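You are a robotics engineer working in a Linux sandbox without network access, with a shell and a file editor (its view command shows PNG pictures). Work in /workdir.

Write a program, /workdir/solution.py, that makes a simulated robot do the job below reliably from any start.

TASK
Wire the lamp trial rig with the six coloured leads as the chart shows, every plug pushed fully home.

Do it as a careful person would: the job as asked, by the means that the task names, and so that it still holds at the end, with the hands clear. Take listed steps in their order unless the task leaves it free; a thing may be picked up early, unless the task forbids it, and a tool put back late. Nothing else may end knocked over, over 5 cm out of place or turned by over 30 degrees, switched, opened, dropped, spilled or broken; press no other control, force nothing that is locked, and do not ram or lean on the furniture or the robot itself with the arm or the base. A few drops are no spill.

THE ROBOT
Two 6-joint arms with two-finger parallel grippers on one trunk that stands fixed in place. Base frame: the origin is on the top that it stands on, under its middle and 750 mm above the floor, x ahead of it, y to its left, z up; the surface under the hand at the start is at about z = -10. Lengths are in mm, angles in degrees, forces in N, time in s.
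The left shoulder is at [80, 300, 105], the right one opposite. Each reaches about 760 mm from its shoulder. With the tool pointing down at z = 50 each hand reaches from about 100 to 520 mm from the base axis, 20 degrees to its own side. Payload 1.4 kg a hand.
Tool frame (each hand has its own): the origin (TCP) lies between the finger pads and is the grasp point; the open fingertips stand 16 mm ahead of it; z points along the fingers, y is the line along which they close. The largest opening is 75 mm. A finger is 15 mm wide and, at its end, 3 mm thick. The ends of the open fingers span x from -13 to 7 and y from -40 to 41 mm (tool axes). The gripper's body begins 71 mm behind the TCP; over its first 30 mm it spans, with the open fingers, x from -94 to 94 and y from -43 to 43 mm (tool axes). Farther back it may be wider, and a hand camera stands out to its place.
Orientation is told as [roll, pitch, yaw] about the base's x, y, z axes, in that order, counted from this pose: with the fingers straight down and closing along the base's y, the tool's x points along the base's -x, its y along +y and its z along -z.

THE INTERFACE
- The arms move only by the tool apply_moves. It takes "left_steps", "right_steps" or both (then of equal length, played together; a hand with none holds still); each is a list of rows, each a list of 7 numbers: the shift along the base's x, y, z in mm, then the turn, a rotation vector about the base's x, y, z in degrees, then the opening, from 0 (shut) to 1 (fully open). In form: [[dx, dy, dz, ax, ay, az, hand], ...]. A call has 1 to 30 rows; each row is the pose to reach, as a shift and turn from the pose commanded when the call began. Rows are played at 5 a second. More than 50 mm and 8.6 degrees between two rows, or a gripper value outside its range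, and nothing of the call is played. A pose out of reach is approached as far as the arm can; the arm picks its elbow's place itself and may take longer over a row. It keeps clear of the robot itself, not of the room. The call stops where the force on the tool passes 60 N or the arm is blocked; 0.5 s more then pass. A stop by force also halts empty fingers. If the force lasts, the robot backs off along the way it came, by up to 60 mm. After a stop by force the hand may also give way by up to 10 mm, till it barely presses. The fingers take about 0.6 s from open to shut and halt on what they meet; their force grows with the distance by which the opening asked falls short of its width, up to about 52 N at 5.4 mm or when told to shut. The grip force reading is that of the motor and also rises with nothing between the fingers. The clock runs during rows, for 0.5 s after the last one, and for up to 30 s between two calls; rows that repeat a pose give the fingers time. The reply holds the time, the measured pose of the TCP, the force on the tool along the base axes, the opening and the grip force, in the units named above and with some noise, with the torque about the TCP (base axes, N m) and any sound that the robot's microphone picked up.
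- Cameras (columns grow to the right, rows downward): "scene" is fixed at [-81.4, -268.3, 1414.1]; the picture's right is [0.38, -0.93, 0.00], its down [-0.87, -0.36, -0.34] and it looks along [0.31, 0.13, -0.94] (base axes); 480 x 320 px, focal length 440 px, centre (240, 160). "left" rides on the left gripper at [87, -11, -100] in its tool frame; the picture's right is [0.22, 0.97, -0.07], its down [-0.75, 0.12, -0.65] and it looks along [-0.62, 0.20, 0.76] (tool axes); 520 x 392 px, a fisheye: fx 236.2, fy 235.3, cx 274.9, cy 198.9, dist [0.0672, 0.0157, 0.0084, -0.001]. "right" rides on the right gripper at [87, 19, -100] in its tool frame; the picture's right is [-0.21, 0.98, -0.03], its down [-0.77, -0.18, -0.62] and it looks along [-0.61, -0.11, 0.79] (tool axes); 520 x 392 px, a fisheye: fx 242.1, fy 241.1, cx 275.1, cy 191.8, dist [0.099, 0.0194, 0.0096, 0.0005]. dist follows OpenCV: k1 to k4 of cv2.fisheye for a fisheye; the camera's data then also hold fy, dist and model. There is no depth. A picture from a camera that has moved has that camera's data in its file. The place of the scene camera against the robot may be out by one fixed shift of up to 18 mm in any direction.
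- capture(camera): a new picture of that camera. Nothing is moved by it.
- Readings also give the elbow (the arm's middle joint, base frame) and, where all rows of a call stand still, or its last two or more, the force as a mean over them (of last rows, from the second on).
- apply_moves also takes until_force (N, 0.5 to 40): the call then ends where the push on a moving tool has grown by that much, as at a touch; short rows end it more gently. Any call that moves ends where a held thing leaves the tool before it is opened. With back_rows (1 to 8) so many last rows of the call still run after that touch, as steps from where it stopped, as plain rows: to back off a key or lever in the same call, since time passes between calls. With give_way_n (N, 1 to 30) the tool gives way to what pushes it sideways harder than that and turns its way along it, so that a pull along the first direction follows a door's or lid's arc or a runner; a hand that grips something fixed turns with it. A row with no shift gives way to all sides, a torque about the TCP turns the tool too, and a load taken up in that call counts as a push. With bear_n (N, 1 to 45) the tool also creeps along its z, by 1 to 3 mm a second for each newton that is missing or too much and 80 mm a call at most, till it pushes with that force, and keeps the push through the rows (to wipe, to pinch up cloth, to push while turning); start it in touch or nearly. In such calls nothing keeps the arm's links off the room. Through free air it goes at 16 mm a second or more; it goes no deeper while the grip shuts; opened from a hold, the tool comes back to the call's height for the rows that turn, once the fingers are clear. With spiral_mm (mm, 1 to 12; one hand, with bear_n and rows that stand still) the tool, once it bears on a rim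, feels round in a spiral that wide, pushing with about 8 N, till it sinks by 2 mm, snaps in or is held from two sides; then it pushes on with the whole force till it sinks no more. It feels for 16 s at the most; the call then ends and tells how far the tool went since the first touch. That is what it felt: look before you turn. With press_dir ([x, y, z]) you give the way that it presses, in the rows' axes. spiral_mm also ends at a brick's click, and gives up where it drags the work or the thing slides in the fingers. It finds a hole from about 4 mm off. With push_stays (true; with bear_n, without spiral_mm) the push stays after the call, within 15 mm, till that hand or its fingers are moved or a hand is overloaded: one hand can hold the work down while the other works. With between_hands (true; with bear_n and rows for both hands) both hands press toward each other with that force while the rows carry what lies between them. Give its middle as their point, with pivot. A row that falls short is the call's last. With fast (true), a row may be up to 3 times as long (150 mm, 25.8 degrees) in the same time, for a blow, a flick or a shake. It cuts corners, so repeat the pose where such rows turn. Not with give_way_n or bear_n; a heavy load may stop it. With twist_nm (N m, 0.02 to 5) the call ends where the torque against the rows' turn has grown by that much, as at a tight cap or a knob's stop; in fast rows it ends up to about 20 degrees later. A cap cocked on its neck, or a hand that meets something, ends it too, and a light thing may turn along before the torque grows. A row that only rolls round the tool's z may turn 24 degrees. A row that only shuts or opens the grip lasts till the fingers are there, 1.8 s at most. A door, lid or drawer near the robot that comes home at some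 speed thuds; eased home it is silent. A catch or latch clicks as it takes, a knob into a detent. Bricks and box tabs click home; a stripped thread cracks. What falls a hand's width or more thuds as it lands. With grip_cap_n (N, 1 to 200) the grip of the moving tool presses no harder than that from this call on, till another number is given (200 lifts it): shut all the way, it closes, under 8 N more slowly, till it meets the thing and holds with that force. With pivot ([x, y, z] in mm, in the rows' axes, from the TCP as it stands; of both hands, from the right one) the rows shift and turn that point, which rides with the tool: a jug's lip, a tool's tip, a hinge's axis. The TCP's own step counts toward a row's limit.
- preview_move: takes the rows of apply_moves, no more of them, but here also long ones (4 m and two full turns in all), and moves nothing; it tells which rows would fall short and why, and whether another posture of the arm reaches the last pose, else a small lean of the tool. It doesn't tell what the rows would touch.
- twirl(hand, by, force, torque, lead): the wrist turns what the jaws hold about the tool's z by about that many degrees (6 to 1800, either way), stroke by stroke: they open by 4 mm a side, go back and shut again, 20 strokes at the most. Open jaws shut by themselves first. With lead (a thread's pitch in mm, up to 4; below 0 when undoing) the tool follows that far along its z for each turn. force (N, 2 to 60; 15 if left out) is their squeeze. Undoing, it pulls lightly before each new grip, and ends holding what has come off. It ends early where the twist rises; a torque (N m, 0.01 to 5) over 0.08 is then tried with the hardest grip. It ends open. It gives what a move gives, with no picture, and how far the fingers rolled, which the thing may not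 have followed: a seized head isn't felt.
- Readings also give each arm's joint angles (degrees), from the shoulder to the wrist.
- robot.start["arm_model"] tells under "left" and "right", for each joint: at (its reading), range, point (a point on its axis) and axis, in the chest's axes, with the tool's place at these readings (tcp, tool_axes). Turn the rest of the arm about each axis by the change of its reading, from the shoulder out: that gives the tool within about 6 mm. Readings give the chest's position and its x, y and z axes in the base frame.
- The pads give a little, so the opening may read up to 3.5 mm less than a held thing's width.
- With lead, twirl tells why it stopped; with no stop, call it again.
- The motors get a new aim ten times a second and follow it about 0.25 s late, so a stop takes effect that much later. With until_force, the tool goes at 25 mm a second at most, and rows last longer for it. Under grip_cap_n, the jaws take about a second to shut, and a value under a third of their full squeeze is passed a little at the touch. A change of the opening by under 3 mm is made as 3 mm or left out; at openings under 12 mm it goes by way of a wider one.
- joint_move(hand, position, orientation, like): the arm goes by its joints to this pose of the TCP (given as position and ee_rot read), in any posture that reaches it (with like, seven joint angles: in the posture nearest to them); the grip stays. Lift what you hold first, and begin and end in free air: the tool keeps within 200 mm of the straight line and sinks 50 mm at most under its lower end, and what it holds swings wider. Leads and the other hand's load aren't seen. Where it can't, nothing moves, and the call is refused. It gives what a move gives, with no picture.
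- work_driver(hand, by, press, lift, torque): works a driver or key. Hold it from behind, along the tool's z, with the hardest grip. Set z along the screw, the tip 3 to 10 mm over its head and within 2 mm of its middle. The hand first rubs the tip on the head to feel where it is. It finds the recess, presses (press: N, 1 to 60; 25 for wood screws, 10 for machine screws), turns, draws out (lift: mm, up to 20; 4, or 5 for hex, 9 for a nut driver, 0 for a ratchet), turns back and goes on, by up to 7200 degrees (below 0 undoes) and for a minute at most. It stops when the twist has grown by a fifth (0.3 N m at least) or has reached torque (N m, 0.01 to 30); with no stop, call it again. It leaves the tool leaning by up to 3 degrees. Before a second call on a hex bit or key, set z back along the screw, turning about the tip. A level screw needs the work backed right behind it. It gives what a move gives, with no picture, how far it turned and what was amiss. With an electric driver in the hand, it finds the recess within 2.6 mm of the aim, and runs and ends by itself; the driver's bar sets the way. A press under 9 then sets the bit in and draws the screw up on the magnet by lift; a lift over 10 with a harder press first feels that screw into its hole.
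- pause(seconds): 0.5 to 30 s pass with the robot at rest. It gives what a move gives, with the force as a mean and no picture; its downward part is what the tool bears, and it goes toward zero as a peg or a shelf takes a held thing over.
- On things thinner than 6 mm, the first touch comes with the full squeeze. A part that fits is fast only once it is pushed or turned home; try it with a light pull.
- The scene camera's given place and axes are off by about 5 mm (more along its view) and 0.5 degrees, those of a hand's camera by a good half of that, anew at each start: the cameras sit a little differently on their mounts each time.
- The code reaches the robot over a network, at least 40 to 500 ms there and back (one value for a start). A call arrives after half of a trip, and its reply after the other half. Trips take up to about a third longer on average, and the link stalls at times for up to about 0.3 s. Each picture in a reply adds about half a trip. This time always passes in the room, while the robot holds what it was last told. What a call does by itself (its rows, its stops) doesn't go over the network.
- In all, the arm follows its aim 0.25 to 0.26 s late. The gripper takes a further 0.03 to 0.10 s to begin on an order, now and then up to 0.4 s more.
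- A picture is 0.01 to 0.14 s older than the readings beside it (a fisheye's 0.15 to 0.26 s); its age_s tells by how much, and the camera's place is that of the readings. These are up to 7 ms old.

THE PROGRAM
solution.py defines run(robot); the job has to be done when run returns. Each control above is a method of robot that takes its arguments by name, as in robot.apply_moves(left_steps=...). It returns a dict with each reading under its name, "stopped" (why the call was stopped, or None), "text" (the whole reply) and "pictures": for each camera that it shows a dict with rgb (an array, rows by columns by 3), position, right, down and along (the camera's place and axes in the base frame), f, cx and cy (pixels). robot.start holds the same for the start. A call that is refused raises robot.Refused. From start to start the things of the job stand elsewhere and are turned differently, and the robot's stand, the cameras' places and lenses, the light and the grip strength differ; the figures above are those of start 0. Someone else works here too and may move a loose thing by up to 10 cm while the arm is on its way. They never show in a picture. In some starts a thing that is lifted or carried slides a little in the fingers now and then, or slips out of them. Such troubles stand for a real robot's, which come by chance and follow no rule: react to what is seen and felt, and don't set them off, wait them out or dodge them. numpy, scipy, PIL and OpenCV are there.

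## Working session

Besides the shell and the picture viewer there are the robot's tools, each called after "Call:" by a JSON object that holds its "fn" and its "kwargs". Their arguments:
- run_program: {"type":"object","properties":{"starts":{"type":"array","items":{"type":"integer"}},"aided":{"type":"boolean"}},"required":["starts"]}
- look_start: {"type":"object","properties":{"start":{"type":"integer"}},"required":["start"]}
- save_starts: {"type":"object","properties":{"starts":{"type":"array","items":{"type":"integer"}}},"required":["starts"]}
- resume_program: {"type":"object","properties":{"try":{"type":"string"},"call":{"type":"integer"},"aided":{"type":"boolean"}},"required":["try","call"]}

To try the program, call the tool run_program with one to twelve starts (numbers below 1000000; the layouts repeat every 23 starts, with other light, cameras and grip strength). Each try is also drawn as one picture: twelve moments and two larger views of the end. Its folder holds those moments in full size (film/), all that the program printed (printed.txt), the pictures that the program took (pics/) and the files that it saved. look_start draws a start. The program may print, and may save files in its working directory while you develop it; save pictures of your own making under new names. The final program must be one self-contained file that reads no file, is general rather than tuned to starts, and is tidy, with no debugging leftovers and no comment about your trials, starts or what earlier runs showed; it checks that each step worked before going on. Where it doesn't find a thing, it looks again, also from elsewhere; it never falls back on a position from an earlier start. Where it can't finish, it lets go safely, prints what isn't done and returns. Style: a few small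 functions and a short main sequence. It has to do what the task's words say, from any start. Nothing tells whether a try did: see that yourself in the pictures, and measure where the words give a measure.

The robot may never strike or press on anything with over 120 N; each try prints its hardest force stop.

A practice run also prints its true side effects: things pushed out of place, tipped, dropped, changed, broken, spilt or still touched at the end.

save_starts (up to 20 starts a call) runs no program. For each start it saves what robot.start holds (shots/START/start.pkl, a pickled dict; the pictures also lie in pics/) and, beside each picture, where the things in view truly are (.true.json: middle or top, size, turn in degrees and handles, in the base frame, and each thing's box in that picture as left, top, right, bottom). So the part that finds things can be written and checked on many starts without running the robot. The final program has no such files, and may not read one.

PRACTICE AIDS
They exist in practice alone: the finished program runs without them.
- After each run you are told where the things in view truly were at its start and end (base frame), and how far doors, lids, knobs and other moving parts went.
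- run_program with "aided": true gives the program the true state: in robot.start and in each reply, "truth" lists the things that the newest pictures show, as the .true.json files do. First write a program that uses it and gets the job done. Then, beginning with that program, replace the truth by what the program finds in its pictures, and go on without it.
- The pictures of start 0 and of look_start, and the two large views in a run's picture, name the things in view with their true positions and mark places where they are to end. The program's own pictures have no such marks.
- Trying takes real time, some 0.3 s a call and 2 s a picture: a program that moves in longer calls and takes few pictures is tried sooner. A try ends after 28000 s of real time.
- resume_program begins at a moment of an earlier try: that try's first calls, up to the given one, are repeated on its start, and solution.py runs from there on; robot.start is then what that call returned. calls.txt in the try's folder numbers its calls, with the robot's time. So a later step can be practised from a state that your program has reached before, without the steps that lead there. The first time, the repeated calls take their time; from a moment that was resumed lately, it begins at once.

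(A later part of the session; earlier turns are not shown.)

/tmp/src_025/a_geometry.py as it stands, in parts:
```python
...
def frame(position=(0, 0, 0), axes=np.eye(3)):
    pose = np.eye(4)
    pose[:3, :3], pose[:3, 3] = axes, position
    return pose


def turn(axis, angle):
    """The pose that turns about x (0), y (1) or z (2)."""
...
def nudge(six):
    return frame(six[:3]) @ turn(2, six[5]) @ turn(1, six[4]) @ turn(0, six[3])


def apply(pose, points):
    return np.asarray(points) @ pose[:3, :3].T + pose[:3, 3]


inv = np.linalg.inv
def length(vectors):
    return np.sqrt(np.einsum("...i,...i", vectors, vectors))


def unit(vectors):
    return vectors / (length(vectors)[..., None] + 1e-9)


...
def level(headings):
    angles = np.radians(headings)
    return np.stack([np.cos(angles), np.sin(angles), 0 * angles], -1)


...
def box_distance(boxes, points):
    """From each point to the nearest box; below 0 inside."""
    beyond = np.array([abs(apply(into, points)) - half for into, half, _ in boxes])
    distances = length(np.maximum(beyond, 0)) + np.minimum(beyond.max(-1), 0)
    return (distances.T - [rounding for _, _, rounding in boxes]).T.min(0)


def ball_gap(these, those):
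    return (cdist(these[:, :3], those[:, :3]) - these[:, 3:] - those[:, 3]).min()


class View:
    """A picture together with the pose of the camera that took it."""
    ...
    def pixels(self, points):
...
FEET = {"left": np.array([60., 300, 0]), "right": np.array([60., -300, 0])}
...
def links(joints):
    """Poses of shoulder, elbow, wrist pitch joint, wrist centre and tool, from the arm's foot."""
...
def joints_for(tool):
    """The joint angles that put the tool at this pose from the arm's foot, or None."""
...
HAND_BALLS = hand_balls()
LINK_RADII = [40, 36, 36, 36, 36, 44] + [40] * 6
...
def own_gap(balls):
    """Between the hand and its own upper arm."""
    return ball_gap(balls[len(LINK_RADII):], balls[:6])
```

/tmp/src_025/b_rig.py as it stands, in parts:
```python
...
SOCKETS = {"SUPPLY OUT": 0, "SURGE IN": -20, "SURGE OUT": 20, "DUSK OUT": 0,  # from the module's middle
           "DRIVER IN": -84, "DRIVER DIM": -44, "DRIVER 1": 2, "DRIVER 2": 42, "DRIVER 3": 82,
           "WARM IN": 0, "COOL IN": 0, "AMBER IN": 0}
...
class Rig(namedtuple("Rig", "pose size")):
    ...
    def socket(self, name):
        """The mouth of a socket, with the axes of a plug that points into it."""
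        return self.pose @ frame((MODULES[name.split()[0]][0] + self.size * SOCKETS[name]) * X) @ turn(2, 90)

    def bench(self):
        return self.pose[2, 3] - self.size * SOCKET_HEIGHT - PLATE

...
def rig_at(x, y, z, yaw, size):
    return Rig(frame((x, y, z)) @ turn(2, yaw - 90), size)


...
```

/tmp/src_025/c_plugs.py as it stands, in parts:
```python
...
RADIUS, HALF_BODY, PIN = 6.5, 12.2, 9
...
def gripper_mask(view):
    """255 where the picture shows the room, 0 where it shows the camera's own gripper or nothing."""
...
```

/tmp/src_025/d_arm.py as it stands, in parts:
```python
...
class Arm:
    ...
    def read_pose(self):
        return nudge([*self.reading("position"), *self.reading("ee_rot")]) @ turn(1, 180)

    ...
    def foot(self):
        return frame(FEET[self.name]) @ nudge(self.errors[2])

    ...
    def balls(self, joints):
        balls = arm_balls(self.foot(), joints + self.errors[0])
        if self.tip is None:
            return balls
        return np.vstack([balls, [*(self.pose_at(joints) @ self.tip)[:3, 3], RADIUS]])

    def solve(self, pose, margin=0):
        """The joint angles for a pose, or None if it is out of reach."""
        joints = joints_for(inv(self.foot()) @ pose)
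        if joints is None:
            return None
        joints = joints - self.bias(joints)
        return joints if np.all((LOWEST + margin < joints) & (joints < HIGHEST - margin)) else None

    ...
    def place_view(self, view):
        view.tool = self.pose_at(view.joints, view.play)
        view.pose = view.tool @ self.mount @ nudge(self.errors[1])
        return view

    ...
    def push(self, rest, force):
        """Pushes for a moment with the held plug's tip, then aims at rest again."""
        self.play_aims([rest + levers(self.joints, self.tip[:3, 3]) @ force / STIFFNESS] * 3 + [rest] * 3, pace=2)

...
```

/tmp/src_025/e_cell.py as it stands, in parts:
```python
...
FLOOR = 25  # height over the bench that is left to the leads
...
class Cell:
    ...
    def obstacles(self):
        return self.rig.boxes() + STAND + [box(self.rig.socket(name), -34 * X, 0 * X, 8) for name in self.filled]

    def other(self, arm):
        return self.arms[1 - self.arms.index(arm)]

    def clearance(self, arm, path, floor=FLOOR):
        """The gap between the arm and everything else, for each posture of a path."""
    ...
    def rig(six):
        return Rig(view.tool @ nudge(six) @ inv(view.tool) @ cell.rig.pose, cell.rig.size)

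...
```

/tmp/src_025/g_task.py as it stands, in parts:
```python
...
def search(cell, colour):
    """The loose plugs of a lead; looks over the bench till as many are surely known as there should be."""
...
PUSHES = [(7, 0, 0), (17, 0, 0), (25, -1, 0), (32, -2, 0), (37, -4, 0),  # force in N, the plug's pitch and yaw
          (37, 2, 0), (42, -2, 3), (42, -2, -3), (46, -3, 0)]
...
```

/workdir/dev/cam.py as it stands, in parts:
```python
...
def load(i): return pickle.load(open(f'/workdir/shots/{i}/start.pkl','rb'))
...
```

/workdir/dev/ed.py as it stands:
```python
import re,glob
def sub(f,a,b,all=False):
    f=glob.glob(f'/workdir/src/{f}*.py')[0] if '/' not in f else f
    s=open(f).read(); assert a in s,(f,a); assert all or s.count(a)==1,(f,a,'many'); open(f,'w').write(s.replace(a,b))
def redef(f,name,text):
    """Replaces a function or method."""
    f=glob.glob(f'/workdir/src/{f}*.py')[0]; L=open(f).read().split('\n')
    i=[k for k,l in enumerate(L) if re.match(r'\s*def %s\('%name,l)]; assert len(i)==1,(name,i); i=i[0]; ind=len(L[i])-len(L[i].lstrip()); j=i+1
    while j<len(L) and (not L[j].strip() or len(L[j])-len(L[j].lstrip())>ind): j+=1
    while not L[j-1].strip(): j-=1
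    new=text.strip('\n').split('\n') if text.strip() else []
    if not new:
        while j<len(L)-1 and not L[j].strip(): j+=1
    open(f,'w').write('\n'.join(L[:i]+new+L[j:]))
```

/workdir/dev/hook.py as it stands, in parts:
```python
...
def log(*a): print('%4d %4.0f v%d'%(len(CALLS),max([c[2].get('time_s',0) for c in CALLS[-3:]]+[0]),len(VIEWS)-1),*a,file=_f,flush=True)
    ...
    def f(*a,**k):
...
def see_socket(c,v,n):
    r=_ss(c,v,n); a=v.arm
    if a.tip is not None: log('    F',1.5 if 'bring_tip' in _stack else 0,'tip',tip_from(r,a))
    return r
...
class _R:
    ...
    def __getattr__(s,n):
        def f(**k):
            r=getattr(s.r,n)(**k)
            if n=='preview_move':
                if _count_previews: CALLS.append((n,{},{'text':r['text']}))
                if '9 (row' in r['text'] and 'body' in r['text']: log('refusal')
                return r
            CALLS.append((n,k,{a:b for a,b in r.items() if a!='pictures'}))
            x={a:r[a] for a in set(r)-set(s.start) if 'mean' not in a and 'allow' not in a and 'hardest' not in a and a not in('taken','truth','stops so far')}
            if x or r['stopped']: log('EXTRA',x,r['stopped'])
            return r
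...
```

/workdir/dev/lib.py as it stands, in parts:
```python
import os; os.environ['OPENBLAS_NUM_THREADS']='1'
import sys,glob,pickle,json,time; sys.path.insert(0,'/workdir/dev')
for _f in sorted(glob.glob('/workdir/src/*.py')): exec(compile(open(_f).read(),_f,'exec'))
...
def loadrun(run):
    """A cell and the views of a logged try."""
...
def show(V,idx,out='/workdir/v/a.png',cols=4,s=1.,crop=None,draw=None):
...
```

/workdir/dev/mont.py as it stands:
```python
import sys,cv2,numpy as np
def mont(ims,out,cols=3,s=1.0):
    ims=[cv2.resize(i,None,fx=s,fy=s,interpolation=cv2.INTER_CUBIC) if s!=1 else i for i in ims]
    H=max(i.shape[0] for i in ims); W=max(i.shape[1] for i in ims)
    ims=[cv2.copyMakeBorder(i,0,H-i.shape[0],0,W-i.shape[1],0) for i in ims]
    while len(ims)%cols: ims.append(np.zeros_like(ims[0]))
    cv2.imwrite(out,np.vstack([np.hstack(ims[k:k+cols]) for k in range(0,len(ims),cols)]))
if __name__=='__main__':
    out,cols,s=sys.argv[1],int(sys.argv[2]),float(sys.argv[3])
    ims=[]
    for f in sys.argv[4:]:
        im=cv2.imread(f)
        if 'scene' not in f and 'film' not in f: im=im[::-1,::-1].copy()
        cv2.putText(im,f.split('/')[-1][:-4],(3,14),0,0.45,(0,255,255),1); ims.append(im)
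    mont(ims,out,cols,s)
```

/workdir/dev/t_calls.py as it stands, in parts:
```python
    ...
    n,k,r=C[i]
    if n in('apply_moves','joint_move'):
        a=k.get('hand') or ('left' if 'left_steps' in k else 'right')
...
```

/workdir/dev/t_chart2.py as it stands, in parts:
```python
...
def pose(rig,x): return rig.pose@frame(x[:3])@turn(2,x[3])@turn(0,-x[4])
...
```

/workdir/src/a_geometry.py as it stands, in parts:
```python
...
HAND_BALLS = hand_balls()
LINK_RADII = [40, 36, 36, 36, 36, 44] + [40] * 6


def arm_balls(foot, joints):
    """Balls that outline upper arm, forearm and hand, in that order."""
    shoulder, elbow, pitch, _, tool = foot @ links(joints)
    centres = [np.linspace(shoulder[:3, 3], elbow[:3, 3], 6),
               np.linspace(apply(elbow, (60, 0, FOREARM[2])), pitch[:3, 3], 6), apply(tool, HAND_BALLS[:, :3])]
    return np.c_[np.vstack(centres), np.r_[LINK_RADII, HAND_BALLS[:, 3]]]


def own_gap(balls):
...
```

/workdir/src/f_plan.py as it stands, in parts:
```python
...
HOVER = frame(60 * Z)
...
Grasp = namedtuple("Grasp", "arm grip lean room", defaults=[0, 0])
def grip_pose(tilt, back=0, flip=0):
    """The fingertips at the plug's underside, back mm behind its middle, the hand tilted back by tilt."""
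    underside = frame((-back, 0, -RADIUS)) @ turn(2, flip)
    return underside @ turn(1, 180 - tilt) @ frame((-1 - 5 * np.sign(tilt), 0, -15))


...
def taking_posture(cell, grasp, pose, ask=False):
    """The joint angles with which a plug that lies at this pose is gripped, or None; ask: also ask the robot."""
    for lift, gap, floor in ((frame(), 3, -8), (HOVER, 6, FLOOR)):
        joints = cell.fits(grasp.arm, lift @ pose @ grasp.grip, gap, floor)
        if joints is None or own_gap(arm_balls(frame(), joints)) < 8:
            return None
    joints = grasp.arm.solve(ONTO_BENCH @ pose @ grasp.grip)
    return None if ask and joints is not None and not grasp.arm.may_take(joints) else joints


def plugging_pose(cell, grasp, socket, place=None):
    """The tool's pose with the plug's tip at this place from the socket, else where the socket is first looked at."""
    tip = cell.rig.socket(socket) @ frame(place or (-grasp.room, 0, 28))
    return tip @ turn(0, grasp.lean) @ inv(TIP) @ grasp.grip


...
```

View /workdir/v/a.png

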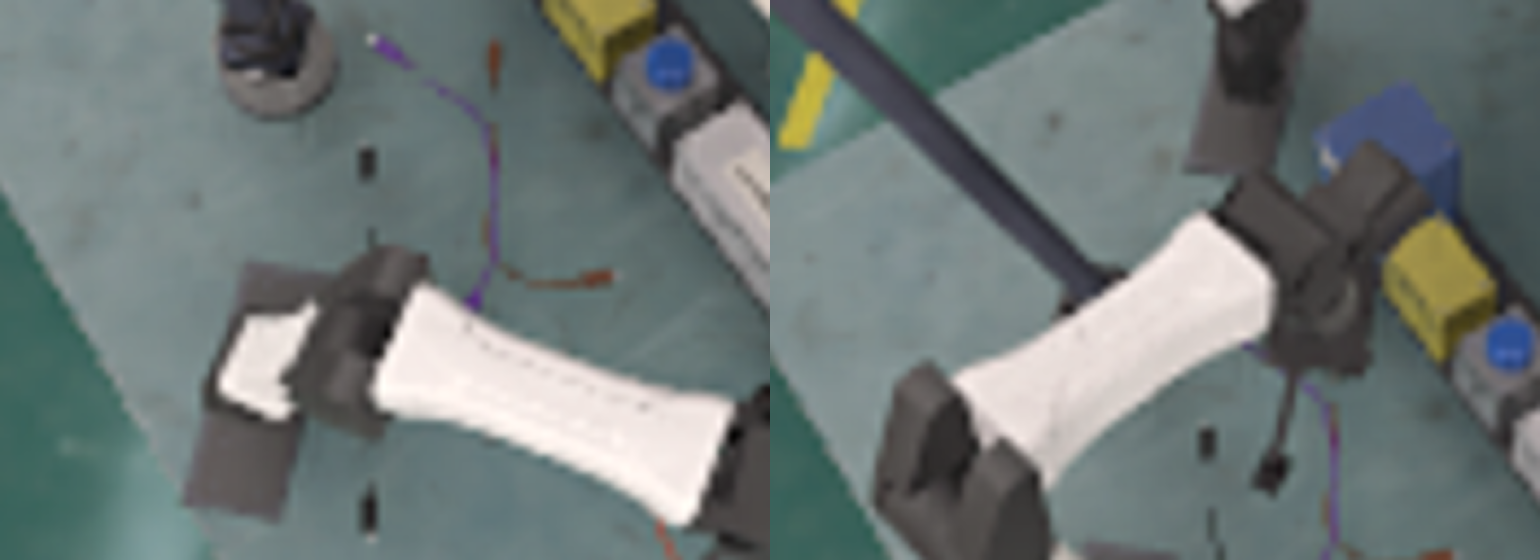

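```bash
cd /workdir; cat > /tmp/t.py <<'E'
import sys; sys.path.insert(0,'dev')
from lib import *
c,V,C=loadrun('025_start66'); a=c.arms[0]; a.reply=C[2][2]; j=joints_for(frame(-FEET['left'])@a.read_pose()); B=a.balls(j)[:14]
p=B[11,:3]; idx=[]
for i,v in enumerate(V):
    q=v.arm.place_view(v).pixels(p)
    if 20<q[0]<500 and 10<q[1]<380 and gripper_mask(v)[int(q[1]),int(q[0])]: idx.append(i)
print(idx)
sc=View(c.D['start']['pictures']['scene']); sc.rgb=cv2.copyMakeBorder(sc.rgb,0,72,0,40,0); V.append(sc)
show(V,idx[:2]+[len(V)-1],cols=3,s=1,draw=lambda v:[(B[:,:3],(0,0,255))])
E
python3 /tmp/t.py
```

```text
[35, 108, 118, 130]
```

View /workdir/v/a.png

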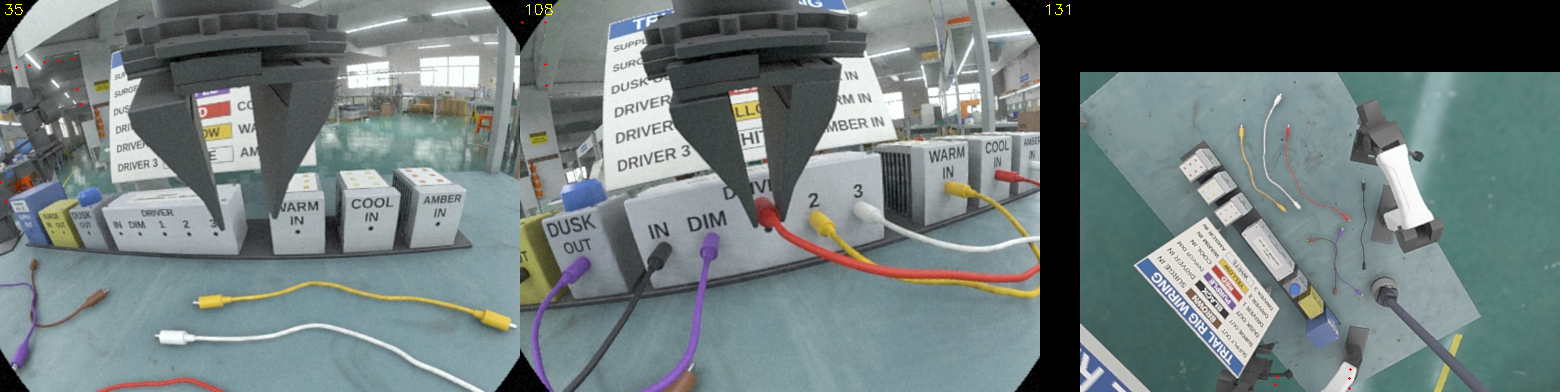

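```bash
cd /workdir; cat > /tmp/t.py <<'E'
import sys; sys.path.insert(0,'dev')
from lib import *
ims=[]
def drawn(v,a,j,half):
    L=a.foot()@links(j+a.errors[0]); B=a.balls(j)[:17]; s=150/half
    q=v.pixels(L[3][:3,3]); M=np.array([[s,0,200-s*q[0]],[0,s,200-s*q[1]]]); im=cv2.warpAffine((255*(v.rgb[...,::-1]/255.)**.6).astype(np.uint8),M,(400,400),flags=cv2.INTER_CUBIC)
    for b in B:
        d=unit(b[:3]-v.pose[:3,3]); e=unit(np.cross(d,(.3,.2,1))); f=np.cross(d,e); P=b[:3]+b[3]*level(range(0,360,15))[:,:2]@np.array([e,f])
        cv2.polylines(im,[(v.pixels(P)*s+M[:,2]).astype(np.int32)],True,(0,0,255),1)
    for z in(0,40,80): cv2.circle(im,tuple((v.pixels(apply(L[3],(0,0,z)))*s+M[:,2]).astype(int)),3,(0,255,255),-1)
    return im
for run in ['025_start48','025_start51']:
    c,V,C=loadrun(run); a=c.arms[1]; ims.append(drawn(View(c.D['start']['pictures']['scene']),a,a.joints,45))
n=0
for run in ['025_start47']:
    c,V,C=loadrun(run); F=[]
    for i,v in enumerate(V):
        a=c.other(v.arm); p=(a.foot()@links(a.parked))[3][:3,3]; q=v.arm.place_view(v).pixels(p)
        if 40<q[0]<480 and 40<q[1]<350 and cv2.erode(gripper_mask(v),np.ones((41,41)))[int(q[1]),int(q[0])]: F.append((length(p-v.pose[:3,3]),i))
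    print(sorted(F)[:8])
    for d,i in sorted(F)[:3:2]: a=c.other(V[i].arm); ims.append(drawn(V[i],a,a.parked,240*150/d)[::-1,::-1])
mont(ims,'v/a.png',4)
E
python3 /tmp/t.py
```

```text
[(np.float64(580.1110987501615), 360), (np.float64(632.3596736919511), 7), (np.float64(649.3786165762351), 223), (np.float64(650.7193903928261), 240), (np.float64(860.0676173056117), 33), (np.float64(867.6264695535585), 32), (np.float64(946.7224424501591), 69)]
```

View /workdir/v/a.png

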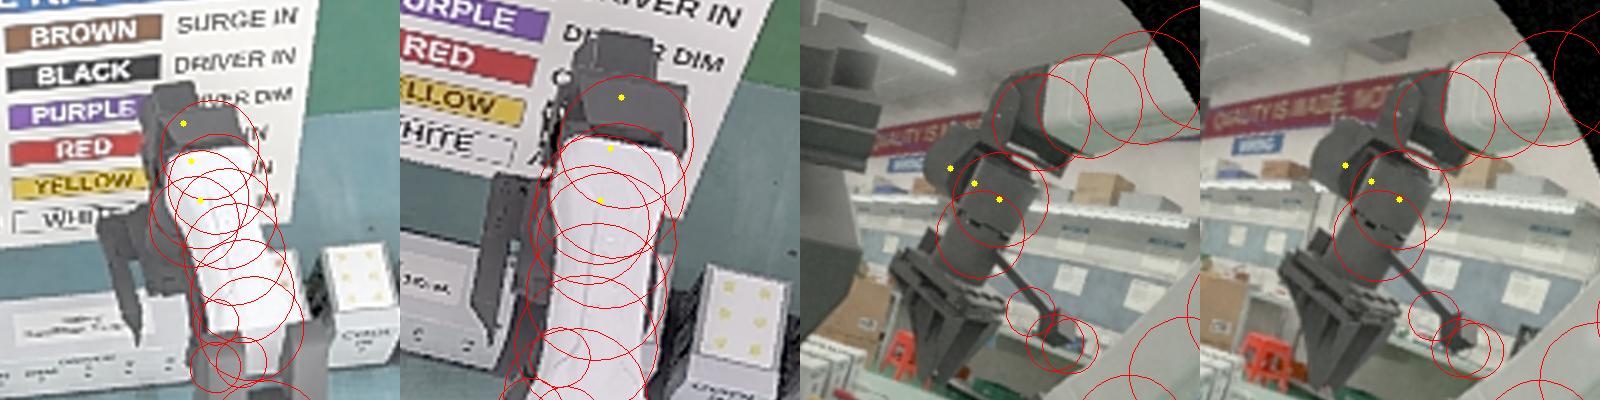

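```bash
cd /workdir; cat > /tmp/e.py <<'E'
import sys; sys.path.insert(0,'/workdir/dev')
from ed import *
sub('a','[40] * 6\n','[40] * 6 + [30, 42]\n')
redef('a','arm_balls','''
def arm_balls(foot, joints):
    """Balls that outline upper arm, forearm, the wrist's motor and the hand, in that order."""
    shoulder, elbow, pitch, wrist, tool = foot @ links(joints)
    centres = [np.linspace(shoulder[:3, 3], elbow[:3, 3], 6), np.linspace(apply(elbow, (60, 0, 60)), pitch[:3, 3], 6),
               apply(wrist, [(-45, 0, 42), (0, 0, 66)]), apply(tool, HAND_BALLS[:, :3])]
    return np.c_[np.vstack(centres), np.r_[LINK_RADII, HAND_BALLS[:, 3]]]
''')
E
python3 /tmp/e.py; cat > dev/t_push2.py <<'E'
import sys; sys.path.insert(0,'dev')
from lib import *
R=[]
def J(r,a): return joints_for(frame(-FEET[a])@nudge([*r[a+'_position'],*r[a+'_ee_rot']])@turn(1,180))
for run in sys.argv[1:]:
    D=pickle.load(open(f'runs/{run}/log.pkl','rb')); C=D['calls']
    for e in D['events']:
        if e[0]=='push_in':
            a=[x for x in e[3] if isinstance(x,str)][0]; mouth=[x for x in e[3] if isinstance(x,np.ndarray)][0]
            js=[J(C[i][2],a) for i in range(e[1]-1,e[2])]; T=[inv(mouth)@links(j)[-1] for j in js]
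            d=[np.r_[apply(t,(0,0,9))-apply(T[0],(0,0,9)),Rotation.from_matrix(t[:3,:3]@T[0][:3,:3].T).as_rotvec(degrees=True)] for t in T[1:]]
            R.append((run,e[1],js,d,e[4]))
pickle.dump(R,open('/tmp/push.pkl','wb'))
if __name__=='__main__':
  for lo,hi in((20,60),(60,85),(85,105),(105,125),(125,140),(140,170)):
    S=[r for r in R if lo<=r[2][0][2]<hi]; print('elbow',lo,hi,len(S),'ok',sum(r[4] for r in S))
    for k in range(6):
        d=np.array([r[3][k] for r in S if len(r[3])>k+r[4]])
        if len(d)>1: print('   ',PUSHES[k],len(d),np.median(d,0).round(1),d.std(0).round(1))
  for run in sys.argv[1:]: print(run,' '.join('%d%s@%d'%(len(r[3]),'' if r[4] else 'x',r[2][0][2]) for r in R if r[0]==run))
E
python3 dev/t_push2.py 025_start{66,47,46,48,51,53} 023_start{6,15} 024_start{1,12,22}
```

```text
elbow 20 60 2 ok 2
elbow 60 85 15 ok 13
    (7, 0, 0) 14 [ 0.9  0.1  0.1 -0.1 -0.1  0. ] [1.  0.6 0.4 0.3 0.3 0.2]
    (17, 0, 0) 8 [ 2.8 -0.1 -0.1 -0.2 -0.3 -0.1] [1.5 0.6 0.8 0.3 0.3 0.2]
elbow 85 105 26 ok 18
    (7, 0, 0) 26 [ 0.6 -0.3 -0.  -0.1 -0.1  0.1] [1.4 0.8 0.8 0.4 0.6 0.3]
    (17, 0, 0) 14 [ 0.2 -0.3 -0.2  0.  -0.2  0.1] [1.9 1.1 0.8 0.5 0.5 0.4]
    (25, -1, 0) 2 [ 4.1 -2.1 -0.1  0.4 -0.3  0.7] [0.2 0.4 0.4 0.5 0.3 0.4]
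elbow 105 125 71 ok 46
    (7, 0, 0) 71 [ 0.4  0.2  0.2 -0.  -0.1  0. ] [1.  0.7 0.4 0.2 0.3 0.2]
    (17, 0, 0) 43 [ 0.6  0.1  0.1 -0.1 -0.2  0.1] [1.6 0.7 0.7 0.3 0.5 0.3]
    (25, -1, 0) 10 [ 5.  -0.2 -0.8 -0.1 -1.  -0.1] [0.6 1.  0.9 0.3 0.4 0.4]
elbow 125 140 61 ok 43
    (7, 0, 0) 61 [ 1.  -0.1  0.4 -0.  -0.3 -0. ] [1.1 0.7 0.7 0.2 0.3 0.3]
    (17, 0, 0) 40 [ 1.9  0.1  0.4 -0.1 -0.3  0. ] [2.1 1.  0.9 0.3 0.4 0.5]
    (25, -1, 0) 9 [ 5.8 -0.6  1.5 -0.2 -1.3  0. ] [0.9 1.4 1.  0.3 0.4 0.3]
    (32, -2, 0) 4 [ 8.2 -0.6  2.2 -0.3 -1.8  0.3] [1.  1.7 1.  0.2 0.2 0.2]
elbow 140 170 11 ok 5
    (7, 0, 0) 11 [ 1.   0.5  0.   0.1 -0.3  0.1] [0.8 0.5 0.3 0.1 0.2 0.4]
    (17, 0, 0) 11 [ 3.4 -0.4  0.7  0.1 -0.8  0.2] [1.1 1.  0.8 0.4 0.5 0.5]
    (25, -1, 0) 5 [ 5.1 -0.3  1.6  0.3 -1.   0.5] [0.5 1.2 1.2 0.3 0.6 0.8]
    (32, -2, 0) 3 [ 7.7  1.   5.1  1.2 -2.5 -0.8] [0.6 0.5 0.7 0.2 0.8 0.2]
    (37, -4, 0) 3 [10.5  1.   6.7  1.4 -5.3 -1.2] [3.  0.8 0.5 0.5 0.3 0.4]
    (37, 2, 0) 2 [10.3  1.3  8.3  0.5 -0.3 -1.1] [3.  0.7 1.8 0.  0.8 0.1]
025_start66 3@122 3@120 3@125 2@120 4@110 2@77 3@103 3@78 2@76 2@116
025_start47 5@134 4@149 3@74 3@112 3@95 4@139 5@126 5x@144 4@142 3@113 3@119 6x@146
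025_start46 3@118 2@126 3@142 2@132 2@121 3@114 2@85 1@72 2x@112 2x@112 2x@113 2x@113 2@112 2@123 2@96 2@125
025_start48 2@128 2@113 2@135 2@133 2@135 2@104 2@106 2@127 2@131 2@122 2x@105 2@105 2@58
025_start51 5@134 2@130 2@126 3@125 2x@134 2x@134 2x@135 2x@134 2x@134 2x@133 2x@132 2@133 2@112 2x@95 2x@95 2x@96 2x@96 3@95 2x@119 2x@119 2x@120 2x@120 2@119 2@119 2@132 2@109 2@76
025_start53 4@118 4@136 3@137 2@131 2x@124 2x@123 3@125 3@131 3@96 2@60 2x@110 2x@110 2x@110 4@110 3@138 4@100 2x@128 3@127
023_start6 2@105 2@111 2@117 2x@114 2@113 2@114 2@116 2@68 2@102 2x@72 3@71 2@108 2x@86 2@87 2x@66 3@68
023_start15 2x@126 2x@125 2x@126 2x@124 2x@124 5@132 4@139 4@107 4@78 4@90 9x@114 2x@116 2x@121 2x@120 2x@121 4@120 4@115 2x@127 2x@126 4@127 4@120 4@112 2x@112 4@112 2x@129 2x@130 4@130
024_start1 2@80 3@113 3@135 2x@96 2@96 3@139 3@129 2x@143 9x@143 2x@144 2x@143 3@144 2@114 2@139 2@119 3@143
024_start12 2@139 2x@134 2x@133 2x@134 3@135 2@104 2@121 2@94 2@121 2x@98 2@97 1@51 2@110 3@113 2x@102 2@103 2@129
024_start22 3@133 2@137 2@87 2@118 3@138 2x@120 2x@124 2@124 2@136 2@124 2@97 2@132 3@73 2@129
```

```bash
cd /workdir; cat > dev/t_push3.py <<'E'
import sys,re
for run in sys.argv[1:]:
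    print(run); o=''; last=None
    for l in open(f'runs/{run}/dev.txt'):
        if 'plan plug_in' in l: m=re.search(r'plug_in (\w+).* (left|right)\(t(\d+),l(-?\d+)\)\S* (.*)',l); o=' %s %s%s %-10s'%(m[1][:3],m[2][0],m[4],m[5]); n=0; bad=False
        elif 'held(' in l: h=l.split('held')[1].strip(); v=l.split()[2]
        elif 'F 1.5' in l: t=re.sub(' +',' ',l.split('tip')[1].strip(' []\n')).split()
        elif 'push_in' in l:
            o+=' %s%s(%s,%s)%s'%(v if not n else '',h,t[1],t[2],'IN' if 'True' in l else 'x'); n+=1
            if 'True' in l and n>1: print(o)
        elif 'TROUBLE' in l and "didn't go" in l: print(o)
E
python3 dev/t_push3.py 025_start{46,48,51,53} 023_start{6,15} 024_start{12,22}
```

```text
025_start46
 red r0 DRIVER 1   v70(-0.2,-1.6,-1)(-0.6,-0.)x (0.0,-1.6,-1)(-0.6,2.4)x (0.0,-1.6,-1)(-0.2,-2.7)x (0.0,-1.6,-1)(-2.6,0.5)x (0.0,-1.6,-1)(2.2,0.)IN
025_start48
 bla l0 SURGE OUT  v83(-1.0,-0.2,1)(0.5,1.)x (-1.0,-0.2,0)(-0.5,2.)IN
025_start51
 whi r0 DRIVER 3   v45(0.8,-0.5,0)(-0.6,-0.3)x (0.8,-0.5,0)(0.4,2.3)x (0.8,-0.5,0)(1.,-1.9)x (0.8,-0.5,0)(-2.3,-0.1)x (0.5,-0.5,0)(2.2,-0.1)x
 whi r0 DRIVER 3   v55(0.5,-0.7,1)(1.1,0.3)x (0.5,-0.3,1)(0.3,2.2)x (0.5,-0.3,1)(0.3,-2.6)IN
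 pur r0 DUSK OUT   v66(0.8,0.4,1)(-0.7,1.)x (0.8,0.4,1)(0.2,2.8)x (0.8,0.4,1)(-0.8,-2.3)x (0.8,0.4,1)(-2.5,0.2)x (0.8,0.4,1)(2.9,-0.3)IN
 pur r0 DRIVER DIM v75(0.8,-1.2,1)(-0.7,0.2)x (0.8,-1.2,1)(0.7,2.6)x (0.8,-1.2,1)(0.6,-2.6)x (0.8,-1.2,1)(-2.,0.2)x (0.8,-1.2,1)(1.9,-0.1)IN
025_start53
 whi r0 DRIVER 3   v51(-0.8,-0.9,1)(-0.5,-0.1)x (-0.8,-1.3,0)(0.7,1.7)x (-0.8,-1.3,0)(0.3,-1.8)IN
 red r0 DRIVER 1   v73(-0.8,-1.2,-0)(0.4,0.2)x (-0.8,-1.2,1)(-0.5,1.7)x (-0.5,-0.8,1)(-0.8,-2.2)x (-0.8,-1.2,1)(-1.6,0.1)IN
 bla l0 SURGE OUT  v96(-1.0,0.5,0)(-0.1,-0.7)x (-1.0,0.5,0)(-0.3,1.5)IN
023_start6
 pur r0 DRIVER DIM v65(0.2,-0.8,-0)(0.5,-0.7)x (0.5,-0.5,-0)(-0.1,1.5)IN
 red r-20 COOL IN    v113(-0.2,-0.5,-0)(0.7,0.3)x (-0.2,-0.5,-0)(-0.8,2.3)IN
 whi r0 DRIVER 3   v130(0.2,2.0,5)(0.8,-0.)x (0.2,1.6,4)(0.5,1.5)IN
 whi r-40 AMBER IN   v140(0.2,-0.7,0)(0.9,-0.6)x (0.2,-1.1,-1)(0.8,2.6)IN
023_start15
 bro l0 SURGE IN   v27(0.0,-1.3,-0)(0.,0.1)x (0.0,-0.9,1)(-0.1,1.4)x (0.0,-0.9,1)(0.3,-2.6)x (0.0,0.0,2)(-1.7,-0.4)x (0.0,0.1,2)(2.5,-0.2)x
 bla l0 SURGE OUT  v98(-0.2,-0.5,-0)(-0.1,0.8)x (-0.2,-0.5,-0)(0.5,2.4)x (-0.2,-0.5,-0)(-0.1,-2.)x (-0.2,-0.5,-0)(-2.1,0.8)IN
 yel r0 WARM IN    v113(-1.0,-1.0,-0)(-0.2,0.2)x (-1.0,-1.2,-0)(0.6,2.1)x (-1.0,-1.2,-0)(-0.2,-2.)IN
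 red r0 DRIVER 1   v137(-1.0,-0.8,0)(-0.6,0.2)x (-1.0,-0.8,0)(-0.3,2.4)IN
 red r0 COOL IN    v150(-1.2,-1.2,0)(-0.6,0.9)x (-1.0,-1.2,0)(-0.8,1.9)x (-1.0,-1.2,0)(-0.3,-1.3)IN
024_start12
 bro l0 SURGE IN   v32(-0.8,-1.0,-0)(0.5,-0.5)x (-0.5,-1.0,-0)(0.5,2.1)x (-0.5,-1.0,-0)(-0.4,-1.6)x (-0.5,-1.0,-0)(-2.,-0.4)IN
 pur l0 DRIVER DIM v57(-0.5,-0.7,0)(0.8,-1.)x (-0.5,-0.7,0)(-0.5,1.7)IN
 bla l0 DRIVER IN  v81(-0.5,0.8,2)(-0.,-0.1)x (-0.5,0.1,1)(-0.4,2.1)IN
024_start22
 bla l0 DRIVER IN  v50(1.0,2.2,9)(0.2,0.)x (0.8,1.7,6)(-0.3,3.)x (1.0,1.7,6)(-0.8,-1.5)IN
```

```bash
cd /workdir; cat > dev/t_ov.py <<'E'
import sys; sys.path.insert(0,'dev')
from lib import *
ims=[]; cache={}
for spec in sys.argv[1:]:
    run,i,name=spec.split(':'); i=int(i)
    if run not in cache: cache[run]=loadrun(run)
    c,V,C=cache[run]; v=V[i]; tip=v.tool@V[i+1].tip; mouth=see_socket(c,v,name); s=7
    q=v.pixels(apply(tip,-12*X)); M=np.array([[s,0,190-s*q[0]],[0,s,220-s*q[1]]]); im=cv2.warpAffine((255*(v.rgb[...,::-1]/255.)**.6).astype(np.uint8),M,(380,440),flags=cv2.INTER_CUBIC)
    ring=level(range(0,360,20))[:,::-1]; r=v.opening/2+.3
    for P,col in((apply(tip,ring*r-PIN*X),(0,255,0)),(apply(tip,ring*r-(PIN+2*HALF_BODY)*X),(0,255,255)),(apply(tip,ring[::3]*2),(255,255,0)),(apply(mouth,ring[::2]*3.3),(0,0,255))):
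        for p in v.pixels(P)*s+M[:,2]: cv2.circle(im,tuple(p.round().astype(int)),1,col,-1)
    ims.append(im[::-1,::-1]); print(spec,(inv(mouth)@tip)[:3,3],Rotation.from_matrix((inv(mouth)@tip)[:3,:3]).as_rotvec(degrees=True))
mont(ims,'v/a.png',4)
E
python3 dev/t_ov.py "025_start51:66:DUSK OUT" "025_start51:75:DRIVER DIM" "025_start51:45:DRIVER 3" "025_start51:69:DUSK OUT" "025_start46:70:DRIVER 1" "025_start46:73:DRIVER 1" "025_start53:73:DRIVER 1" "024_start12:32:SURGE IN"
```

```text
025_start51:66:DUSK OUT [-10.09  -1.86   0.23] [-0.2  -0.96 -0.45]
025_start51:75:DRIVER DIM [-11.22   6.41  -2.55] [-0.77  0.1   0.84]
025_start51:45:DRIVER 3 [-11.4   -4.34  -2.79] [ 0.44  0.82 -0.67]
025_start51:69:DUSK OUT [-8.39 -0.87  1.66] [-0.01  0.4   0.08]
025_start46:70:DRIVER 1 [-7.77  1.51 -2.76] [-0.25  1.72 -0.69]
025_start46:73:DRIVER 1 [-9.09 -1.8   0.54] [-0.59  1.34 -0.23]
025_start53:73:DRIVER 1 [-11.11  -1.99  -3.38] [-0.28  0.55 -0.42]
024_start12:32:SURGE IN [-12.18   0.32  -4.9 ] [-0.05  0.56  0.25]
```

View /workdir/v/a.png

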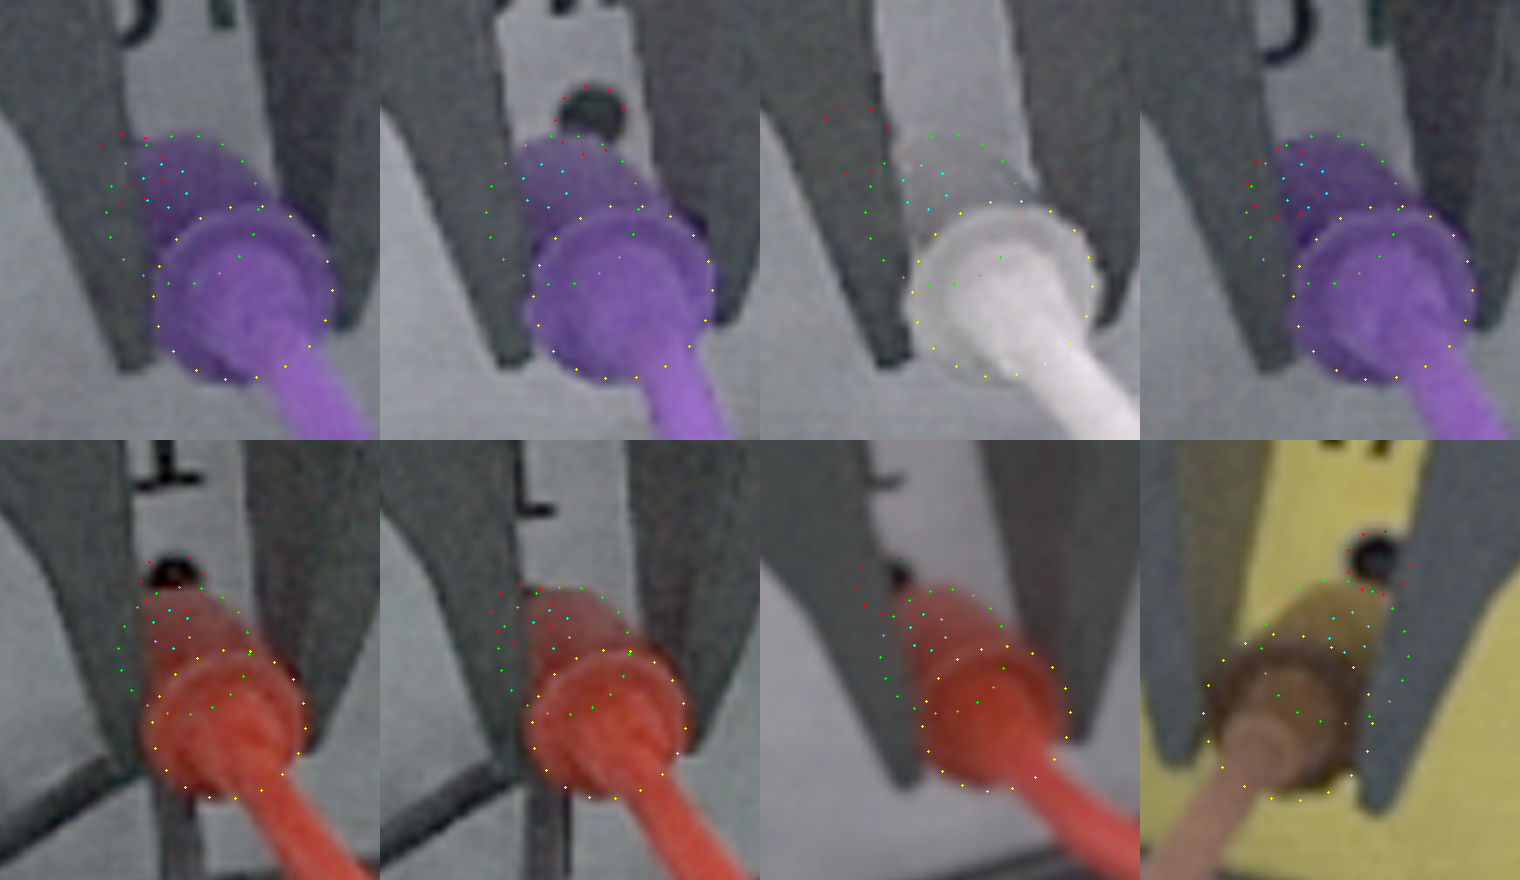

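```bash
cd /workdir; cat > /tmp/t.py <<'E'
import sys; sys.path.insert(0,'dev')
from lib import *
import re
seen=set()
for run in('025_start47','025_start66'):
    D=pickle.load(open(f'runs/{run}/log.pkl','rb')); C=D['calls']
    for n,k,r in C:
        if n=='preview_move':
            key=re.sub(r'left|right|[-\d., ]+','',r['text'])
            if key not in seen and len(seen)<12: seen.add(key); print(repr(r['text'][:330]))
for i in range(104,140):
    n,k,r=C[i]
    if n=='apply_moves':
        a='right'; j=joints_for(frame(-FEET[a])@nudge([*r[a+'_position'],*r[a+'_ee_rot']])@turn(1,180)); b=arm_balls(frame(),j); print(i,j.round(1),'%.0f'%own_gap(b),b[16:18,:3].round().tolist(),'reach' in r['text'])
E
python3 /tmp/t.py
```

```text
'every row is in reach'
"right hand would fall short: row 8, 9 (row 8: the arm would meet the robot's body; short by 16.0 mm and 6.0 degrees; no clear posture reaches the last pose from here; it does with the tool turned by [-13.0, 2.0, -8.0] degrees about the base axes)"
"right hand would fall short: row 7, 8, 9 (row 7: the arm would meet the robot's body; short by 16.0 mm and 9.0 degrees; another posture of the arm reaches the last pose)"
'left hand would fall short: row 9 (row 9: the arm would meet the other arm; short by 31.0 mm and 3.0 degrees; no clear posture reaches the last pose from here; it does with the tool turned by [-12.0, 0.0, -9.0] degrees about the base axes)'
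'right hand would fall short: row 7, 8, 9 (row 7: the arm would meet the other arm; short by 30.0 mm and 8.0 degrees; no clear posture reaches the last pose from here)'
'right hand would fall short: row 4, 5, 6, 7, 8, 9 (row 4: the arm would meet the other arm; short by 36.0 mm and 16.0 degrees; another posture of the arm reaches the last pose)'
104 [ -6.7 -47.  145.6  67.1 -36.1  67.8] 12 [[97.0, 53.0, 105.0], [74.0, 49.0, 105.0]] False
106 [ -3.6 -48.1 157.1  58.  -36.5  69.9] 13 [[91.0, 59.0, 55.0], [67.0, 54.0, 55.0]] False
107 [ -2.8 -47.2 160.1  55.2 -36.6  70.3] 9 [[88.0, 60.0, 41.0], [65.0, 55.0, 41.0]] False
108 [ -3.  -47.1 160.1  54.2 -36.4  70.1] 10 [[91.0, 60.0, 41.0], [67.0, 55.0, 41.0]] False
109 [ -2.7 -47.5 157.7  57.3 -36.5  70.3] 12 [[90.0, 60.0, 52.0], [67.0, 55.0, 52.0]] True
110 [ -2.9 -47.8 157.9  57.4 -36.4  70. ] 11 [[89.0, 60.0, 52.0], [65.0, 55.0, 51.0]] True
111 [ -3.1 -48.  157.9  57.5 -36.5  70. ] 11 [[89.0, 60.0, 52.0], [66.0, 55.0, 52.0]] False
112 [ -3.1 -48.  157.9  57.5 -36.5  70. ] 11 [[89.0, 60.0, 52.0], [66.0, 55.0, 52.0]] True
118 [ -3.1 -48.  157.9  57.5 -36.5  70. ] 11 [[89.0, 60.0, 52.0], [66.0, 55.0, 52.0]] True
120 [ -3.1 -48.  157.9  57.5 -36.5  70. ] 11 [[89.0, 60.0, 52.0], [66.0, 55.0, 52.0]] True
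122 [ -3.1 -48.  157.9  57.5 -36.5  70. ] 11 [[89.0, 60.0, 52.0], [66.0, 55.0, 52.0]] True
124 [ -3.1 -48.  157.9  57.5 -36.5  70. ] 11 [[89.0, 60.0, 52.0], [66.0, 55.0, 52.0]] True
126 [ -3.1 -48.  157.9  57.5 -36.5  70. ] 11 [[89.0, 60.0, 52.0], [66.0, 55.0, 52.0]] True
128 [ -3.1 -48.  157.9  57.5 -36.5  70. ] 11 [[89.0, 60.0, 52.0], [66.0, 55.0, 52.0]] True
130 [ -3.1 -48.  157.9  57.5 -36.5  70. ] 11 [[89.0, 60.0, 52.0], [66.0, 55.0, 52.0]] True
132 [ -3.1 -48.  157.9  57.5 -36.5  70. ] 11 [[89.0, 60.0, 52.0], [66.0, 55.0, 52.0]] True
134 [-39.4 -24.3 123.9  65.4  -0.3   2.3] 28 [[67.0, -33.0, 197.0], [51.0, -51.0, 197.0]] False
136 [-39.4 -24.4 124.1  65.8   0.4   1.5] 27 [[65.0, -33.0, 198.0], [49.0, -51.0, 198.0]] False
139 [-39.4 -24.4 124.1  65.8   0.4   1.5] 27 [[65.0, -33.0, 198.0], [49.0, -51.0, 198.0]] False
```

```bash
cd /workdir; cat > /tmp/t.py <<'E'
import sys; sys.path.insert(0,'dev')
from lib import *
c,V,C=loadrun('025_start66'); s='SUPPLY OUT'; print(c.rig.socket(s)[:3,3],apply(inv(c.rig.socket(s)),(0,0,0)))
def why(g,place):
    p=plugging_pose(c,g,s,place); j=g.arm.solve(p,-60)
    if j is None: return 'far'
    if g.arm.solve(p) is None: return 'lim%s'%j.round().astype(int)[3:]
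    b=g.arm.balls(j); O=c.obstacles(); d=np.array([box_distance([o],b[3:,:3])-b[3:,3] for o in O]); i,k=np.unravel_index(d.argmin(),d.shape)
    return '%.0f(o%d b%d) fl%.0f own%.0f'%(d.min(),i,k+3,(b[3:,2]-b[3:,3]).min()-c.rig.bench()-FLOOR,own_gap(b))
for a in c.arms:
    for tilt,flip in((36,0),(0,180),(-10,180),(-25,180)):
        for lean in(0,-20,20,-40,40):
            g=Grasp(a,grip_pose(tilt,7,flip),lean,8); r=[why(g,p) for p in((-12,0,0),None,(PIN,0,0))]
            if not r[0].startswith('lim') or lean==0: print(a.name,tilt,flip,lean,r)
E
python3 /tmp/t.py
```

```text
[168.28 143.27  44.03] [-220.1    19.97  -44.03]
left 36 0 0 ['lim[  75   26 -130]', 'lim[  81   27 -129]', 'lim[  73   28 -125]']
left 0 180 0 ['12(o0 b17) fl12 own107', '30(o0 b19) fl40 own106', '12(o0 b17) fl12 own99']
left 0 180 -20 ['2(o0 b17) fl7 own71', '29(o0 b17) fl35 own82', '2(o0 b17) fl7 own74']
left 0 180 20 ['2(o0 b16) fl7 own124', '29(o0 b16) fl35 own122', '2(o0 b16) fl7 own117']
left 0 180 -40 ['3(o0 b16) fl3 own40', '25(o0 b17) fl31 own49', '3(o0 b16) fl3 own46']
left -10 180 0 ['24(o0 b18) fl12 own105', '26(o0 b19) fl40 own108', '9(o0 b19) fl12 own101']
left -10 180 -20 ['1(o12 b13) fl7 own70', '6(o12 b13) fl35 own78', '9(o0 b19) fl7 own72']
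left -10 180 20 ['16(o0 b16) fl8 own127', '26(o0 b20) fl36 own121', '9(o0 b20) fl7 own119']
left -10 180 -40 ['16(o12 b13) fl3 own32', '19(o12 b13) fl31 own43', '9(o0 b20) fl3 own35']
left -25 180 0 ['3(o12 b11) fl12 own96', '7(o12 b11) fl40 own98', '10(o0 b19) fl12 own98']
left -25 180 -20 ['-41(o12 b13) fl7 own63', '-37(o12 b13) fl35 own67', '-19(o12 b13) fl7 own62']
left -25 180 20 ['26(o10 b37) fl8 own124', '27(o0 b20) fl36 own120', '10(o0 b20) fl8 own120']
left -25 180 -40 ['-25(o12 b13) fl4 own29', '-22(o12 b13) fl32 own31', '-11(o12 b13) fl4 own27']
right 36 0 0 ['-8(o11 b16) fl16 own225', '0(o11 b16) fl44 own221', '2(o0 b33) fl16 own225']
right 36 0 -20 ['-8(o10 b16) fl11 own211', '-3(o12 b8) fl39 own205', '4(o12 b8) fl11 own211']
right 36 0 20 ['-3(o11 b16) fl11 own222', '5(o11 b16) fl39 own225', '5(o0 b29) fl12 own229']
right 36 0 -40 ['-29(o12 b7) fl7 own184', '-27(o12 b7) fl35 own164', '-19(o12 b6) fl7 own179']
right 36 0 40 ['4(o10 b16) fl8 own207', '11(o11 b16) fl36 own214', '-1(o1 b33) fl8 own219']
right 0 180 0 ['lim[  64   -1 -143]', 'lim[  70   -1 -143]', 'lim[  66   -1 -144]']
right -10 180 0 ['lim[  51   -7 -140]', 'lim[  57   -7 -141]', 'lim[  52   -7 -142]']
right -25 180 0 ['lim[  31  -18 -138]', 'lim[  37  -18 -139]', 'lim[  31  -17 -140]']
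```

```bash
cd /workdir; cat > /tmp/t.py <<'E'
import sys; sys.path.insert(0,'dev')
from lib import *
R=[]
for run in '025_start66 025_start47 025_start46 025_start48 025_start51 025_start53'.split():
    D=pickle.load(open(f'runs/{run}/log.pkl','rb')); rig=rig_at(*D['numbers']); seen={}
    for e in D['events']:
        if e[0]=='push_in':
            m=[x for x in e[3] if isinstance(x,np.ndarray)][0]; s=min(SOCKETS,key=lambda s:length((rig.socket(s)-m)[:3,3])); seen[s]=(inv(rig.socket(s))@m)[:3,3]
    d=np.array([*seen.values()]); print(run,np.sqrt((d**2).mean(0)),abs(d).max(0))
c,V,C=loadrun('025_start47'); L,Rr=c.arms
j=L.solve(HOVER@frame((116,-104,9))@turn(2,60)@grip_pose(0,flip=180))
for p in([-40,-25,125,65,0,0],[-80,10,90,75,0,0],[-70,0,100,75,0,0]): print(ball_gap(L.balls(j),Rr.balls(np.array(p))))
for run in('023_start6','025_start66','025_start47'):
    c,V,C=loadrun(run); print(run,[[int(c.clearance(a,[np.array([s*y,5,92,75,0,0])])[0]) for y in(60,80,100)] for a,s in zip(c.arms,(1,-1))])
c,V,C=loadrun('025_start47'); p=np.array([57,-174,9.]); F=[]
for i in range(211,245):
    v=V[i]; q=v.pixels(p)
    if 20<q[0]<500 and 10<q[1]<380 and gripper_mask(v)[int(q[1]),int(q[0])]: F.append((length(p-v.pose[:3,3]),i))
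show(V,[i for _,i in sorted(F)[:6:2]],cols=3)
E
python3 /tmp/t.py
```

```text
025_start66 [0.63 0.88 0.74] [0.88 1.57 1.73]
025_start47 [1.01 1.09 0.72] [1.56 2.4  1.26]
025_start46 [1.18 0.98 0.44] [1.85 2.01 0.74]
025_start48 [0.82 1.34 0.24] [1.82 2.54 0.49]
025_start51 [1.08 1.47 0.3 ] [1.76 2.53 0.6 ]
025_start53 [1.13 0.7  0.53] [1.8  1.5  0.91]
21.25774936814038
57.66815100642759
35.63795472161911
023_start6 [[100, 100, 100], [101, 101, 101]]
025_start66 [[78, 78, 78], [88, 88, 88]]
025_start47 [[84, 84, 84], [106, 106, 106]]
```

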